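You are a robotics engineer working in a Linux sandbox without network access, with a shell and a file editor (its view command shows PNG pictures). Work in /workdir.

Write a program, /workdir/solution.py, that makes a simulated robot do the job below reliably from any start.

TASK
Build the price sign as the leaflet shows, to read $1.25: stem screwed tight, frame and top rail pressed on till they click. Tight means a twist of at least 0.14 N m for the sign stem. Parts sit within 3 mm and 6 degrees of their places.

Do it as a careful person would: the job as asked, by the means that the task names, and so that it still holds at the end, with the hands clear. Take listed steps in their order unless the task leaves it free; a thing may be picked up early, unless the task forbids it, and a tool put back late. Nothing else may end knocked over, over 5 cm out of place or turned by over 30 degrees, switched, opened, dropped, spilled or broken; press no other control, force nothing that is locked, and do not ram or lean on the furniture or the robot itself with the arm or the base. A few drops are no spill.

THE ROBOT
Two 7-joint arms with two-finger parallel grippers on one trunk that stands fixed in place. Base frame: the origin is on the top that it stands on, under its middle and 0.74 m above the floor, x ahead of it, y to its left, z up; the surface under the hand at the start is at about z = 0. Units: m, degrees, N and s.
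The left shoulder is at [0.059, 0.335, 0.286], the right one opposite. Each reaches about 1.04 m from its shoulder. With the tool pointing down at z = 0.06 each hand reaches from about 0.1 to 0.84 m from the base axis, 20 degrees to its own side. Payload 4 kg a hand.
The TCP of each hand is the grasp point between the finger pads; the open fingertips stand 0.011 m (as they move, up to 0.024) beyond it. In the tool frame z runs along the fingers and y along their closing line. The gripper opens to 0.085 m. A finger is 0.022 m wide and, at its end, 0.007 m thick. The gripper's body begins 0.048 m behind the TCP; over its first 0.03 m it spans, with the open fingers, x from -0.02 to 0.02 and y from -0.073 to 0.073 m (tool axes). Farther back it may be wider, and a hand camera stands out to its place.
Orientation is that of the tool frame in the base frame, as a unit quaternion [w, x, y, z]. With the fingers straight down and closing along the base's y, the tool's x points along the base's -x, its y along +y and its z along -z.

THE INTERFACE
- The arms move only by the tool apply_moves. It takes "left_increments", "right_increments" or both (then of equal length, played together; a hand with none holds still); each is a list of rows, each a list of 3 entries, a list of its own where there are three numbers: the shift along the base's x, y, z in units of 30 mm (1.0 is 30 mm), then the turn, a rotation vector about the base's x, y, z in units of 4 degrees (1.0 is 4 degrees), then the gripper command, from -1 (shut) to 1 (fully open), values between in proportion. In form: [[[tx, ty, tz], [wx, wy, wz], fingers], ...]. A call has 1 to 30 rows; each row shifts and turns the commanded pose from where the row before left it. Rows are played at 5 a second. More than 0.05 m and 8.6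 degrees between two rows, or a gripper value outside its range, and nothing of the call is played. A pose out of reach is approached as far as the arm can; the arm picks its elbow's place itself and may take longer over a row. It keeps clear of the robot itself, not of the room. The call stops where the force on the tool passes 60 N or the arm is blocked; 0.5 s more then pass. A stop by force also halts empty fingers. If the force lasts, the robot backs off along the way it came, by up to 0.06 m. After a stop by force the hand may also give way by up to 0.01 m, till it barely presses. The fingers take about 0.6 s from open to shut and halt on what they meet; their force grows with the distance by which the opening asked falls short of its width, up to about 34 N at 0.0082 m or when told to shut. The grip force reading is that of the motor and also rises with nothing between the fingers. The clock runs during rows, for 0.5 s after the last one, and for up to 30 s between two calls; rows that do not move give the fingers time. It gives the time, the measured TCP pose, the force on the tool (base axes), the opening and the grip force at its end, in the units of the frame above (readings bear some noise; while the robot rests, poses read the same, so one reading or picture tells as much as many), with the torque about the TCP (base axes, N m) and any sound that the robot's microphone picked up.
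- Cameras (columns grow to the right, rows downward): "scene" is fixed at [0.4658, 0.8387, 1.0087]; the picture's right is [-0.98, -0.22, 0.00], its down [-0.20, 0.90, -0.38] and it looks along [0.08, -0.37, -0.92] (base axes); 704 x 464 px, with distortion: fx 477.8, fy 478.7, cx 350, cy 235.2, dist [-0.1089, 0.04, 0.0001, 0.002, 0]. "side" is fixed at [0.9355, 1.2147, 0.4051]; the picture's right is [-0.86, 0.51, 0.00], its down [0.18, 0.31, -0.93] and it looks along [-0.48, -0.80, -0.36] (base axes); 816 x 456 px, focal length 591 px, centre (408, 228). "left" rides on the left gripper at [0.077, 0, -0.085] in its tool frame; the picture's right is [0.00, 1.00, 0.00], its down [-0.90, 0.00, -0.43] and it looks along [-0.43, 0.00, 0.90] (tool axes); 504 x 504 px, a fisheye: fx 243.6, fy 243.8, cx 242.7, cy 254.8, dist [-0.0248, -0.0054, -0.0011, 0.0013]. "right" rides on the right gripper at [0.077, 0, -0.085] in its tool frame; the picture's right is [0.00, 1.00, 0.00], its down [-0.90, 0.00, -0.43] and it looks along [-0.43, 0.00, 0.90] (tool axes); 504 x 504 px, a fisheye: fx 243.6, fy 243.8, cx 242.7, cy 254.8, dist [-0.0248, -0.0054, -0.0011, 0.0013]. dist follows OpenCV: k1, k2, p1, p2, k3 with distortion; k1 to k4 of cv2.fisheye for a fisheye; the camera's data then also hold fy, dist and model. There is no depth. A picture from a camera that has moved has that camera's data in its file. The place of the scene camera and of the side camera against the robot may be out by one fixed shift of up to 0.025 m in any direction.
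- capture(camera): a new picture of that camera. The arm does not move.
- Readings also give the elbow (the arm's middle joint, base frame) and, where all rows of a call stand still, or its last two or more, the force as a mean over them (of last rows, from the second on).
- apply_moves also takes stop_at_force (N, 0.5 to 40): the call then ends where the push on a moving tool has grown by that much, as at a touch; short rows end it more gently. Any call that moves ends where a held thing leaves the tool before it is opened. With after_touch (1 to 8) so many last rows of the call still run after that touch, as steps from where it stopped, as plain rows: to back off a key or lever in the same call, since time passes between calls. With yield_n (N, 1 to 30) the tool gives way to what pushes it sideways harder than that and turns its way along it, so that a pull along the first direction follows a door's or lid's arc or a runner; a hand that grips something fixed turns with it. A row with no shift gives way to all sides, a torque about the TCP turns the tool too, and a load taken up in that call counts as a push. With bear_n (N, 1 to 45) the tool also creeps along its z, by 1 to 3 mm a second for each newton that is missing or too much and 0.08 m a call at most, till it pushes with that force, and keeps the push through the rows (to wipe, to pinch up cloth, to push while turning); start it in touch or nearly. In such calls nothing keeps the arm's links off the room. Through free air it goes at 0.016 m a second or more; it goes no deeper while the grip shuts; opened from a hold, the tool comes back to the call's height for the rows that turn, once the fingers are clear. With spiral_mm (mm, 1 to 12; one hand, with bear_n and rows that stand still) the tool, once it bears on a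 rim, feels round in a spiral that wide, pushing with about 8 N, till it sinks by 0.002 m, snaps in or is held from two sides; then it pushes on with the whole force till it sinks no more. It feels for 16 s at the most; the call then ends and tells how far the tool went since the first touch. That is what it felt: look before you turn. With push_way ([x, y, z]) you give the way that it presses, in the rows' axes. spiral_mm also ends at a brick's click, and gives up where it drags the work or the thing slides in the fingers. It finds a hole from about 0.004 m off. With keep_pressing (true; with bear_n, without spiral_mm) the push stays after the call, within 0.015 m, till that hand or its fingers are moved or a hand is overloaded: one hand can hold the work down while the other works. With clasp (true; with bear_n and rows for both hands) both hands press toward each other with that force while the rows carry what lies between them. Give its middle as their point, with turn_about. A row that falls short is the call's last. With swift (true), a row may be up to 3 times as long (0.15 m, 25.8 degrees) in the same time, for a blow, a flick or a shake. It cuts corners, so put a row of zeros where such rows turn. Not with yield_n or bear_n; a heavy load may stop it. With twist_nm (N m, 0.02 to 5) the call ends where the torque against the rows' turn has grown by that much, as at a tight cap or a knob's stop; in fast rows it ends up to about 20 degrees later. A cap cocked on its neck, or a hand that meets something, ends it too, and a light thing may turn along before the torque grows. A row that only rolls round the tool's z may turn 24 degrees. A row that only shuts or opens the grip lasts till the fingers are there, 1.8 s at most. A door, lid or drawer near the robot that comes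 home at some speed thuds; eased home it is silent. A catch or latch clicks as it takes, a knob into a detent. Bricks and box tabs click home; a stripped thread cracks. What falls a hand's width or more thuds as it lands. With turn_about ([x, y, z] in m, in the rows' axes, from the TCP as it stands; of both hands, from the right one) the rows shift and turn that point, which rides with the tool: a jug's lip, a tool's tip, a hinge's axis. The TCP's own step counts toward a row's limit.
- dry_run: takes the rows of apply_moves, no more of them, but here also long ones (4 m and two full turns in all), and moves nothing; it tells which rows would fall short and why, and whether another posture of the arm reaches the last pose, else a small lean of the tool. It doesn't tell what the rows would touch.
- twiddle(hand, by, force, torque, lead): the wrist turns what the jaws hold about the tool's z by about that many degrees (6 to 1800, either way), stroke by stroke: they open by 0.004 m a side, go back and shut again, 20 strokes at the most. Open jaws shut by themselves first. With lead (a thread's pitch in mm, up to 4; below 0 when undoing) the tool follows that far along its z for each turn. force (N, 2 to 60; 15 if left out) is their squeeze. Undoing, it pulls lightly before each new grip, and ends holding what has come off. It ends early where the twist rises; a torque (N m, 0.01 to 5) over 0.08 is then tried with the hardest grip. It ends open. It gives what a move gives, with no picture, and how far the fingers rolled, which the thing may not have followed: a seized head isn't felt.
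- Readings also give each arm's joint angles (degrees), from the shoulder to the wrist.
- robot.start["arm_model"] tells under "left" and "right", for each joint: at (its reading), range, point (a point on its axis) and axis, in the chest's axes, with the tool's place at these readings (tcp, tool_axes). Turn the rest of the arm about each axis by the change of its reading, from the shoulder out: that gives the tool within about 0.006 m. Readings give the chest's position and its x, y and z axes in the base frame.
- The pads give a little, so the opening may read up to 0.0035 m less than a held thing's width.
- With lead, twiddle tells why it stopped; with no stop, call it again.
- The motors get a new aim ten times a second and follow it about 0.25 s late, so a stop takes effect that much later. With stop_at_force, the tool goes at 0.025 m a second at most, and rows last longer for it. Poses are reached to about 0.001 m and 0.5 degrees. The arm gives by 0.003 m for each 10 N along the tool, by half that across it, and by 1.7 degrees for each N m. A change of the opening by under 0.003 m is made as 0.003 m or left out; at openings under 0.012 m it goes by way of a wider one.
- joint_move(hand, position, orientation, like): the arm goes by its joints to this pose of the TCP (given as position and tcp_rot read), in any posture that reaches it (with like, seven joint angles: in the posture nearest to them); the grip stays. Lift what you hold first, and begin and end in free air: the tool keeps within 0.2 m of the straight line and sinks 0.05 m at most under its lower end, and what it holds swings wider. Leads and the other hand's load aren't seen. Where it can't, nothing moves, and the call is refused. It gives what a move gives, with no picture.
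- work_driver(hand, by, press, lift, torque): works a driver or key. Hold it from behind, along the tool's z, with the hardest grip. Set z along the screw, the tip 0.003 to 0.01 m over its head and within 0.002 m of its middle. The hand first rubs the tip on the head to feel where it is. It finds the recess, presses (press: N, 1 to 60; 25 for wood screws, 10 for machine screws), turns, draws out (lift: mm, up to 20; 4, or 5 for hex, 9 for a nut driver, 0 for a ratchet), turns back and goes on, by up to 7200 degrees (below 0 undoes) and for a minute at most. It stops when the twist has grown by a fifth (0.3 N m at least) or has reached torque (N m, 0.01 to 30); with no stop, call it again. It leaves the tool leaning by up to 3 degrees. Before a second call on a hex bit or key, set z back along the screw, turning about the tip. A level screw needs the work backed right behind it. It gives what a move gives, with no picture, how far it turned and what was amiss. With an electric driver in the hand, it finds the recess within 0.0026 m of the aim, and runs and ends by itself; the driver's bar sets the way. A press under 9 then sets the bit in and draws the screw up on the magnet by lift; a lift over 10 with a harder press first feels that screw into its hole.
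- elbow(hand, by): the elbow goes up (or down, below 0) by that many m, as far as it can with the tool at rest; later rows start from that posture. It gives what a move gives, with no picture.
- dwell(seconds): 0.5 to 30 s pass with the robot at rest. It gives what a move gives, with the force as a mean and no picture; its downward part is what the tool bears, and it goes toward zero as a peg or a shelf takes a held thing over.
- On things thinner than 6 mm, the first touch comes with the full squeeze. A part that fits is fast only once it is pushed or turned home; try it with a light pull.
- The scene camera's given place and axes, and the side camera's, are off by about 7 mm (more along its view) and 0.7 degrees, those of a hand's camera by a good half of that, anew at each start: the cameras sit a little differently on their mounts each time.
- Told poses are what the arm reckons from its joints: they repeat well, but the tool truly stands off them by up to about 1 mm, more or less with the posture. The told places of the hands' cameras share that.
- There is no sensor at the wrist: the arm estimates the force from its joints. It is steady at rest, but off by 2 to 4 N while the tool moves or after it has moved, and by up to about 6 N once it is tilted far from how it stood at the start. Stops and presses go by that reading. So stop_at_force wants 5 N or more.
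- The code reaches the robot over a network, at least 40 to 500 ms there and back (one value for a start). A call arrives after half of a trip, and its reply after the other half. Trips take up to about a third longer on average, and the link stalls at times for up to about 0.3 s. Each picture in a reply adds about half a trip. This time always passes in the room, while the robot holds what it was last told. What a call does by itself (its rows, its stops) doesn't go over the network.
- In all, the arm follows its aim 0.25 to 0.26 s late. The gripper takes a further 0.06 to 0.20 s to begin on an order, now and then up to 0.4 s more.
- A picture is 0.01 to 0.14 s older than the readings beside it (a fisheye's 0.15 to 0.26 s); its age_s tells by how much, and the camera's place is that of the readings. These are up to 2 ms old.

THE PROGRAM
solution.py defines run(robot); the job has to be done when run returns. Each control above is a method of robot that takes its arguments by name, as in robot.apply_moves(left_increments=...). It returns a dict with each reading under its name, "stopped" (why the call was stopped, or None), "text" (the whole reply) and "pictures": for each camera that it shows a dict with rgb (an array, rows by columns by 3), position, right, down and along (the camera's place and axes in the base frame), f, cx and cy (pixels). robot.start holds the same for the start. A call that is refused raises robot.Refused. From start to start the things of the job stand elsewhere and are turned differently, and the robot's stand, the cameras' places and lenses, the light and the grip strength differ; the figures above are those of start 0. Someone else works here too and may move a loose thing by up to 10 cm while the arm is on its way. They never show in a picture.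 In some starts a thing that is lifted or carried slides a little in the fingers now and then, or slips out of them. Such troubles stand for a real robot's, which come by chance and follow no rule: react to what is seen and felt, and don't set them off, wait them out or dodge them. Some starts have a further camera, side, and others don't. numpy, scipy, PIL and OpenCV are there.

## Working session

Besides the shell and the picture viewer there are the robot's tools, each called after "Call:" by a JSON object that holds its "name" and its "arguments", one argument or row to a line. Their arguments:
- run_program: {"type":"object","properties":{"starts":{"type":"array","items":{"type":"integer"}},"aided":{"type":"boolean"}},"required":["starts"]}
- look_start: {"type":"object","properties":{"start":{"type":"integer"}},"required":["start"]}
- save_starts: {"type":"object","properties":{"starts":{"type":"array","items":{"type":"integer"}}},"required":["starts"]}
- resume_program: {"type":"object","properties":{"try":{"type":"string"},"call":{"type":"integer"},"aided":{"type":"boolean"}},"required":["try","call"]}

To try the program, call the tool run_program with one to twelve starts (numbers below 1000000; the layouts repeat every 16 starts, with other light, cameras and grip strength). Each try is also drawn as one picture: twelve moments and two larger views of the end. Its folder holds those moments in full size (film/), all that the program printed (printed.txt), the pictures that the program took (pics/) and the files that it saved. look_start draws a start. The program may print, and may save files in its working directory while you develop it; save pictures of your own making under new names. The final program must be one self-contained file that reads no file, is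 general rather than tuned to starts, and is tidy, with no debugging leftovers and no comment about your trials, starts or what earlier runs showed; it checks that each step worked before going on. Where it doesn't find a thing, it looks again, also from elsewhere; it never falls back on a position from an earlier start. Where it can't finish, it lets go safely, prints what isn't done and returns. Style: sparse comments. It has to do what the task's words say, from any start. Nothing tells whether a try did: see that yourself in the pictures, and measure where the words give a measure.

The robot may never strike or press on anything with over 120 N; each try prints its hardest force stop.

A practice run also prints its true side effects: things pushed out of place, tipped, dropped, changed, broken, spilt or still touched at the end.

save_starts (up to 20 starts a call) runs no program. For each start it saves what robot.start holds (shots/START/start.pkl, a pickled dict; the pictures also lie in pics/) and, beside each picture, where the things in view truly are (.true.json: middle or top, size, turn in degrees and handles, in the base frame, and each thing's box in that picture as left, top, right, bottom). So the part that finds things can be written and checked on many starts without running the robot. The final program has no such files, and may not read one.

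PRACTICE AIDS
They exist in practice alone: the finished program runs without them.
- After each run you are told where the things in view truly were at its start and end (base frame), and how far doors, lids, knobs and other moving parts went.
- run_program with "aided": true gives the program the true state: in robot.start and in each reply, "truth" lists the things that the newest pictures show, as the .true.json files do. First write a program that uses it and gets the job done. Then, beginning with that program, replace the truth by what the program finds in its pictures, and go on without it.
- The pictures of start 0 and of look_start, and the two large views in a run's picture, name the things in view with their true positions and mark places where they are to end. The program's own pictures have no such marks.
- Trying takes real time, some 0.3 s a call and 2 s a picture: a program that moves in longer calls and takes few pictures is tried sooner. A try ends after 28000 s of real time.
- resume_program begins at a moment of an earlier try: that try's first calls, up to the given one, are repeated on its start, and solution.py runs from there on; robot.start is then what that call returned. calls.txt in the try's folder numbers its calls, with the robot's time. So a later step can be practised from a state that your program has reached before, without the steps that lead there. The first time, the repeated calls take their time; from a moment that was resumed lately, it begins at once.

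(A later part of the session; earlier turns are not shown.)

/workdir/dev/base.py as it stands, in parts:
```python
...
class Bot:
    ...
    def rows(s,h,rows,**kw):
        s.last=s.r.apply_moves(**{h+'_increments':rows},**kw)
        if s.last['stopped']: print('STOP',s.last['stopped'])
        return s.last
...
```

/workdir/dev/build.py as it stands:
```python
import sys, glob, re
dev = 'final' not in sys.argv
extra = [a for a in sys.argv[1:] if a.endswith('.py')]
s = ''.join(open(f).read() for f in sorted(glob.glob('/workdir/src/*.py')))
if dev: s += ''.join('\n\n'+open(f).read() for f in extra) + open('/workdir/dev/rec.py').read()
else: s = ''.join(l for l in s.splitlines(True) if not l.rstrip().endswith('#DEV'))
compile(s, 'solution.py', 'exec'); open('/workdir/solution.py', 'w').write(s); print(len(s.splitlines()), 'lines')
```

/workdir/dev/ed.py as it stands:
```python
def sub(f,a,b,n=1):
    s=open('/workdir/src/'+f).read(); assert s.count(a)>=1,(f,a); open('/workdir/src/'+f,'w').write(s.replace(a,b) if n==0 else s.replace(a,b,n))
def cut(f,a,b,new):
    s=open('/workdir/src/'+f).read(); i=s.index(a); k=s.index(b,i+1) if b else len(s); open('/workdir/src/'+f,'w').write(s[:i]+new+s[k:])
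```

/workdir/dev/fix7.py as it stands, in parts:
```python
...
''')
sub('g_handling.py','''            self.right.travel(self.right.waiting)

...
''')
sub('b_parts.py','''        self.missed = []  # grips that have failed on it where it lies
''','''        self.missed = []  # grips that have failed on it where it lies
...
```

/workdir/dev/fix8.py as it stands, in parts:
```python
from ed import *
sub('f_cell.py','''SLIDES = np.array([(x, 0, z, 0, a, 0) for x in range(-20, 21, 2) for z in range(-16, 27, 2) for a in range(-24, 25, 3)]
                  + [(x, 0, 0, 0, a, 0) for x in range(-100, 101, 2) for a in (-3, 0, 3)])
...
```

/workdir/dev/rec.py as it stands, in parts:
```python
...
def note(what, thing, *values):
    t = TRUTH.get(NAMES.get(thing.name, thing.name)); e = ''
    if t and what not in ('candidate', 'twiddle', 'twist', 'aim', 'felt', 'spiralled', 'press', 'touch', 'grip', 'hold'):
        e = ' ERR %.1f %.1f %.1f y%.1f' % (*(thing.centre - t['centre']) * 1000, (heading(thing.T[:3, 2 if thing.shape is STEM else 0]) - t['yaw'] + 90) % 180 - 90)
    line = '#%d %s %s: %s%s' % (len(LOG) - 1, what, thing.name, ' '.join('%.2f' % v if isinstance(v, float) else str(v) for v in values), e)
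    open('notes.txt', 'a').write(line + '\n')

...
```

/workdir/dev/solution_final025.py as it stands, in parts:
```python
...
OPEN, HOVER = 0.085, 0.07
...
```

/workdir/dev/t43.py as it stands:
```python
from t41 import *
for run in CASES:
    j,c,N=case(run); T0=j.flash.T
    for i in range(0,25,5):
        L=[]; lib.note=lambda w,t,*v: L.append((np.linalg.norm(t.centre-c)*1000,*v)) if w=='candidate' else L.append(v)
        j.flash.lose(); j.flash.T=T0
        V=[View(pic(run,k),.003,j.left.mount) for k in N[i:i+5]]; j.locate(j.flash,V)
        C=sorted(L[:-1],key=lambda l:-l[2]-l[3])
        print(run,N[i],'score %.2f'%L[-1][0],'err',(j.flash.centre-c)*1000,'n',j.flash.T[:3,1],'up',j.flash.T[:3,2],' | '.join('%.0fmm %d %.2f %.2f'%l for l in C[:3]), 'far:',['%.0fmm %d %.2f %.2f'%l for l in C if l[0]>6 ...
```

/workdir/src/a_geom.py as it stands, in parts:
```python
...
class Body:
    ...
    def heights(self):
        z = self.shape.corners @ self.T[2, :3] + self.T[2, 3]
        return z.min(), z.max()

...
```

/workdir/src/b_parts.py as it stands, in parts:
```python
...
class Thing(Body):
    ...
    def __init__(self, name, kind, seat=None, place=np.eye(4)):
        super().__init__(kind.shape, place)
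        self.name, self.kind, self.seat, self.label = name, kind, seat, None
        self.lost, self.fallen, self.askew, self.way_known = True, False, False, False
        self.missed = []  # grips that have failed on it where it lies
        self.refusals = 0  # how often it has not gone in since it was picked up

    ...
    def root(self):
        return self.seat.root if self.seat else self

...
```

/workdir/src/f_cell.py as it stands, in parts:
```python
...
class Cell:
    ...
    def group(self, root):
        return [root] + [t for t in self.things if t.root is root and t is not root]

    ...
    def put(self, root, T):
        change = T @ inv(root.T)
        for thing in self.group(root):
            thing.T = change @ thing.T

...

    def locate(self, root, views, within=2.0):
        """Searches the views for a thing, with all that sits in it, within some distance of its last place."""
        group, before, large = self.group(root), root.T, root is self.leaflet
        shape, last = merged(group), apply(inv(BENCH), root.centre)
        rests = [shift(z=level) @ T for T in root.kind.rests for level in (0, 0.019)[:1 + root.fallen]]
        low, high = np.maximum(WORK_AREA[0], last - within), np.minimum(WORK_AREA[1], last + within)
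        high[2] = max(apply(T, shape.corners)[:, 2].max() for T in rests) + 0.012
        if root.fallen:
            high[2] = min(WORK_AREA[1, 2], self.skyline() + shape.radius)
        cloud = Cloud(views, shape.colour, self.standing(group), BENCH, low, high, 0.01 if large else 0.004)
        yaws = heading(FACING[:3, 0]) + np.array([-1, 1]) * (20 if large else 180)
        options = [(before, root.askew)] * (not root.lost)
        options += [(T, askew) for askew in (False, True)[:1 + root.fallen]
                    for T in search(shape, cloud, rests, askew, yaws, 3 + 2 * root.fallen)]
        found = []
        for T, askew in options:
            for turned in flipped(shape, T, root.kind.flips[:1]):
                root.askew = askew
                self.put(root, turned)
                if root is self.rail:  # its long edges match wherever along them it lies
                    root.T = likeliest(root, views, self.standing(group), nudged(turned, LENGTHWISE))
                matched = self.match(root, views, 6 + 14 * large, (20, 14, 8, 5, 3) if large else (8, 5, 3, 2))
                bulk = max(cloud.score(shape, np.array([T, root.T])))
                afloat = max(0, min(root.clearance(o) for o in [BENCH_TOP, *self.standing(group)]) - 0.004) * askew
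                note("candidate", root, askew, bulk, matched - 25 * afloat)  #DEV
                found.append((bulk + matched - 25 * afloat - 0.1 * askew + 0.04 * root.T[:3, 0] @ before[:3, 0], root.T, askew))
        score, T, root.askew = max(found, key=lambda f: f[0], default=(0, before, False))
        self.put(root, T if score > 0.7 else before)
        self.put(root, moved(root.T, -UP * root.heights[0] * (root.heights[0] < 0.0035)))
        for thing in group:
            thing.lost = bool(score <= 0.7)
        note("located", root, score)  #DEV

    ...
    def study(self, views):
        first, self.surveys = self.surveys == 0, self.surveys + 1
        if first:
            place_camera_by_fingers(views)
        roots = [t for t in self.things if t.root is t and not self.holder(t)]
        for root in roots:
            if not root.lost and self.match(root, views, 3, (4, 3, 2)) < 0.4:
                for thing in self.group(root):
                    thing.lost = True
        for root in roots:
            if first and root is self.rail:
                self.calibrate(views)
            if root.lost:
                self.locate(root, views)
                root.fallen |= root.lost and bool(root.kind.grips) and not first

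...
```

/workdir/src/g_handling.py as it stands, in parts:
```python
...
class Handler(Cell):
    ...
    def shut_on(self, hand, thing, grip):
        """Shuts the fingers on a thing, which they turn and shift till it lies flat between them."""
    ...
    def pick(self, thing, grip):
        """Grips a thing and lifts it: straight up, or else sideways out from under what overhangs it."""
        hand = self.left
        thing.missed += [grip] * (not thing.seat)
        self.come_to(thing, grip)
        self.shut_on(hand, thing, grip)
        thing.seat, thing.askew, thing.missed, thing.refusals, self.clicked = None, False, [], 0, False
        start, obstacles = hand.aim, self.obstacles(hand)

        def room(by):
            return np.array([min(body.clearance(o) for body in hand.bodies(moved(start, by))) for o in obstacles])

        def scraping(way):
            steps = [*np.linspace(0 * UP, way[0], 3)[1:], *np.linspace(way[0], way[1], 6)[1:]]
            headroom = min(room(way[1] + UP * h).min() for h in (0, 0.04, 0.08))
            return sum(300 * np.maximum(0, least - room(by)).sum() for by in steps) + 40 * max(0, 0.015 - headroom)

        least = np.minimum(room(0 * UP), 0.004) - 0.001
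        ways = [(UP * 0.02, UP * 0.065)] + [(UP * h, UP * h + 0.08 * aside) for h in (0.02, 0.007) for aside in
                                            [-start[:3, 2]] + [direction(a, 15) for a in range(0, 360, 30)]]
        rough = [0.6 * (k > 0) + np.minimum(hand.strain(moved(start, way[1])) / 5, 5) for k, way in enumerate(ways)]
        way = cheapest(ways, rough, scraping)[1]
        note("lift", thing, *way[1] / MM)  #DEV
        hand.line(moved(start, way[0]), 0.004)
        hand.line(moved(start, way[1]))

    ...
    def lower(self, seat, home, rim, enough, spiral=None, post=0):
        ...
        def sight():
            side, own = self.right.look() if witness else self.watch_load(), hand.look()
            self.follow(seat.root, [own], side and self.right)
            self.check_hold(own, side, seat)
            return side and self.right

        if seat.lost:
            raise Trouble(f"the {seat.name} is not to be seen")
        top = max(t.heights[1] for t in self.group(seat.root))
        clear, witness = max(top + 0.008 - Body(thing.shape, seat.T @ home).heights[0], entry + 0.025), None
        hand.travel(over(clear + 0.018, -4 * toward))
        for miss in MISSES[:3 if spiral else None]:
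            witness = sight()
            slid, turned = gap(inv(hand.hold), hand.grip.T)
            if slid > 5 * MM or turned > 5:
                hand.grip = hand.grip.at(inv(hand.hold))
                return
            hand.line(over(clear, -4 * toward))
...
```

```bash
cd /workdir/dev; cat > e2.py <<'E'
from ed import *
sub('b_parts.py','''        self.refusals = 0  #''','''        self.haunts = []  # where it was last taken from and was to go, as it may fall into either
        self.refusals = 0  #''')
sub('g_handling.py','''        self.shut_on(hand, thing, grip)
        thing.seat, thing.askew''','''        thing.haunts = [thing.T]
        self.shut_on(hand, thing, grip)
        thing.seat, thing.askew''')
sub('g_handling.py','''        top = max(t.heights[1] for t in self.group(seat.root))
''','''        thing.haunts[1:], top = [seat.T @ home], max(t.heights[1] for t in self.group(seat.root))
''')
sub('f_cell.py','''    def locate(self, root, views, within=2.0):''','''    def locate(self, root, views, within=2.0, least=0.7):''')
sub('f_cell.py','''        options = [(before, root.askew)] * (not root.lost)
''','''        options = [(T, True) for T in root.haunts] if root.lost else [(before, root.askew)]
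''')
sub('f_cell.py','self.put(root, T if score > 0.7 else before)','self.put(root, T if score > least else before)')
sub('f_cell.py','thing.lost = bool(score <= 0.7)','thing.lost = bool(score <= least)')
sub('f_cell.py','''                self.locate(root, views)
''','''                self.locate(root, views, least=0.45 if root.fallen else 0.7)  # a fallen thing gets a closer look anyway
''')
E
python e2.py; grep -n "set_in\|\.lose()" ../src/*.py | wc -l; cat > drops.py <<'E'
def with_drops(robot, chances):
    """Practice only: lets go of the load at a random row of a carry."""
    rng = np.random.default_rng(int(abs(robot.start["left_position"][0]) * 1e4 + robot.start["pictures"]["left"]["rgb"].sum() % 9973))
    state = dict(load=None, left=np.inf, count={})
    def apply_moves(**kw):
        key = next(k for k in kw if k.endswith("_increments")); hand = getattr(JOB, key.split("_")[0]); rows = kw[key]; t = hand.load
        if t is not state["load"] and not any(h.load for h in JOB.hands if h is not hand):
            state["load"] = t
            if t:
                n = state["count"].get(t, 0); c = chances.get(t.name.split()[0], ())
                state["left"] = int(rng.uniform(1, 45)) if n < len(c) and rng.random() < c[n] else np.inf
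        if not t or len(kw) > 1 or sum(bool(h.load) for h in JOB.hands) > 1 or rows[0][2] > -0.99 or not np.any([r[:2] for r in rows]):
            return robot.apply_moves(**kw)
        if state["left"] >= len(rows):
            state["left"] -= len(rows); return robot.apply_moves(**kw)
        k, wide = state["left"], float(np.clip(2 * (hand.width + 0.008) / OPEN - 1, -1, 1)); state["left"] = np.inf
        state["count"][t] = state["count"].get(t, 0) + 1
        still = lambda f: [[0, 0, 0], [0, 0, 0], f]
        robot.apply_moves(**{key: rows[:min(k, 27)] + [[a, b, wide] for a, b, _ in rows[min(k, 27):][:2]] + [still(wide)]})
        r = robot.apply_moves(**{key: [still(wide)] * 2 + [still(-1)] * 5})
        note("DROP", t, *r[hand.name + "_position"])
        return {**r, "stopped": "practice drop"}
    class Dropping:
        start, Refused = robot.start, robot.Refused
        def __getattr__(self, name):
            return apply_moves if name == "apply_moves" else getattr(robot, name)
    return Dropping()

_plain = run
def run(robot):
    _plain(with_drops(robot, dict(stem=(0.4,), frame=(0.5,), tile=(0.3,), rail=(0.5,), flash=(1, 0.6))))
E
OMP_NUM_THREADS=1 python t43.py | cut -c1-90; sed -n 1,60p mock.py | head -80
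```

```text
8
026_start113 460 score 1.44 err [ 0.31  0.26 -1.55] n [ 0.15 -0.23 -0.96] up [-0.56  0.78 
026_start113 471 score 1.46 err [ 0.91  0.28 -2.06] n [ 0.14 -0.22 -0.97] up [-0.56  0.79 
026_start113 485 score 1.45 err [ 0.22  0.32 -1.76] n [ 0.15 -0.23 -0.96] up [-0.56  0.79 
026_start113 495 score 1.43 err [0.47 0.53 1.44] n [ 0.13 -0.22 -0.97] up [-0.56  0.79 -0.
026_start113 509 score 1.45 err [-0.12  0.23  2.15] n [ 0.14 -0.22 -0.97] up [-0.56  0.79 
026_start112 355 score 1.20 err [ 0.16  0.06 -0.44] n [-0.78  0.63 -0.  ] up [-0.01 -0.01 
026_start112 366 score 1.15 err [ 0.13  0.43 -0.42] n [-0.76  0.65  0.  ] up [-0.   -0.01 
026_start112 380 score 0.93 err [ 4.53 -1.26  1.89] n [ 0.75 -0.63  0.21] up [-0.19  0.09 
026_start112 392 score 1.18 err [ 0.32 -0.23 -1.05] n [ 0.78 -0.63 -0.02] up [ 0.01 -0.02 
026_start112 404 score 0.99 err [ 2.49 -2.03 -1.66] n [ 0.77 -0.63  0.11] up [-0.08  0.08 
"""Kinematic stand-in for the robot: checks program logic and planning, not physics."""
from t7 import *
import lib, traceback
from drop import fall
RGB={'black':(35,35,37),'steel':(190,190,195),'shiny':(200,200,200),'white':(205,205,205),'wood':(200,170,120),'tile':(215,175,20),'orange':(215,105,25),'green':(45,125,65),None:(150,120,80)}
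LABEL={'dollar':'$','one':'1.','two':'2','five':'5','seven':'7','nine':'9'}
class Mock:
    class Refused(Exception): pass
    def __init__(s,k,events=(),seed=0):
        s.start=pickle.load(open(f'/workdir/shots/{k}/start.pkl','rb')); T=truth_of(k); s.B={}; s.events=list(events); s.rng=np.random.default_rng(seed); s.n=0; s.t=0; s.pics=0
        for n,sh,z in (('sign foot',FOOT,0),('sign frame',FRAME,.005),('numeral block',NUMERAL_BLOCK,0)): s.B[n.replace('sign ','')]=Body(sh,stand(T[n],z))
        s.B['fitting block']=Body(FITTING_BLOCK,s.B['frame'].T@inv(FRAME_IN_BLOCK)); s.B['flash']=Body(FLASH,s.B['fitting block'].T@FLASH_IN_BLOCK)
        for n in T:
            if n.endswith('tile'): s.B['tile '+LABEL[n.split()[-2]]]=Body(TILE,stand(T[n],.005))
        s.B['rail']=Body(RAIL,truerail(T)); t=T['sign stem']; s.B['stem']=Body(STEM,pose(t['centre'],axes(direction(t['yaw']),direction(t['yaw']+90)))@shift(z=-.036))
        t=T.get('leaflet',{'centre':[.78,.28],'yaw':-135}); s.B['leaflet']=Body(LEAFLET,stand(t,0)@shift(y=-LEAFLET.centre[1]))
        s.T={h:pose(s.start[h+'_position'],Rotation.from_quat(np.roll(s.start[h+'_tcp_rot'],-1)).as_matrix()) for h in('left','right')}
        s.w={h:.0852 for h in s.T}; s.held={h:None for h in s.T}; s.hold={}; s.lift=0; s.bumps=set()
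        s.err={h:nudged(np.eye(4),s.rng.normal(size=6)*(2,2,3,.25,.25,.25)) for h in s.T}; s.start['pictures']['right']=s.capture('right')['pictures']['right']; s.pics=s.n=0
    def state(s,**k):
        r={'t':s.t,'stopped':None,'pictures':{},**k}
        for h,T in s.T.items(): r.update({h+'_position':T[:3,3],h+'_tcp_rot':np.roll(Rotation.from_matrix(T[:3,:3]).as_quat(),1),h+'_width':s.w[h],h+'_force':[0,0,0],h+'_joint angles':[0]*7,h+'_moment':[0,0,k.get('mz',0)]})
        for h,T in s.T.items():
            S=np.array([.059,.335*(1 if h=='left' else -1),.286]); w=apply(T,-HAND*UP)-S; d=np.linalg.norm(w); a=(UPPER_ARM**2-FOREARM**2+d*d)/2/d; o=w/d
            r[h+'_elbow']=S+a*o+np.sqrt(max(UPPER_ARM**2-a*a,0))*unit(UP-o*o[2])
        return r
    def home(s,n):
        B=s.B; b=B[n]; F=B['frame'].T
        if n=='stem': return [B['foot'].T@STEM_ON_STUD]
        if n=='frame': return [B['foot'].T@shift(z=.004)@FRAME_HOME,B['fitting block'].T@FRAME_IN_BLOCK]
        if n=='rail': return [F@shift(z=.0012)@RAIL_HOME]
        if n=='flash': return [B['rail'].T@FLASH_HOME,B['fitting block'].T@FLASH_IN_BLOCK]
        return [F@h for h in TILE_HOMES]+[B['numeral block'].T@h for h in BLOCK_SLOTS]
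    def over(s,n):
        b=s.B[n]
        for H in s.home(n):
            for T in flipped(b.shape,b.T,[Y]*(b.shape is TILE)):
                if np.linalg.norm((T-H)[:2,3])<.003 and T[2,2]>.995 and -.02<T[2,3]-H[2,3]<.045: return T[2,3]-H[2,3]
    def drop(s,n,how=None):
        b=s.B[n]; z=s.over(n)
        if z is not None and how is None: b.T=moved(b.T,-UP*max(z,0)); return
        b.T=fall(b,[o for o in s.B.values() if o is not b],BENCH,s.rng.normal(size=3)*.05*(how is not None),s.rng.normal(size=3)*.8*(how is not None),mu=.6)
        if how: print('  MOCK dropped',n,b.centre,b.T[2,:3])
    def step(s,h,T,guard=False):
        n=s.held[h]; stop=False
        if n:
            b=s.B[n]; z0=b.T[2,3]; b.T=T@s.hold[h]; z=s.over(n); z=b.heights[0] if z is None else z
            if z<0 and guard: T=moved(T,-UP*z); b.T=T@s.hold[h]; stop=True
            if b.T[2,3]>z0+1e-4: s.lift+=b.T[2,3]-z0
        s.T[h]=T; g=gripper(T,max(s.w[h],0))
        for m,o in s.B.items():
            if m!=n and g.clearance(o)<-.0015 and m not in s.held.values():
                if guard and s.w[h]<.001: stop=True
                elif (h,m) not in s.bumps: s.bumps.add((h,m)); print('  MOCK BUMP',h,m,s.n)
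        for e in s.events:
            if e[0]=='slip' and n==e[1] and s.lift>e[2] and list(s.held.values()).count(n)==1:
                s.events.remove(e); s.held[h]=None; s.w[h]=0; s.drop(n,e[3]); return 'the held thing left the tool'
            if e[0]=='slide' and n==e[1] and s.lift>e[2]:
                s.events.remove(e); d=np.array([s.rng.normal()*3,0,s.rng.uniform(3,11),0,s.rng.normal()*4,0]); s.hold[h]=nudged(shift(z=.012),d)@shift(z=-.012)@s.hold[h]; print('  MOCK slid',n,d[::2].round(1))
            if e[0]=='move' and h=='left' and np.linalg.norm(s.B[e[1]].centre-T[:3,3])<e[2] and s.pics>5:
```

```bash
cd /workdir; python dev/build.py dev/drops.py
```

```text
2046 lines
```

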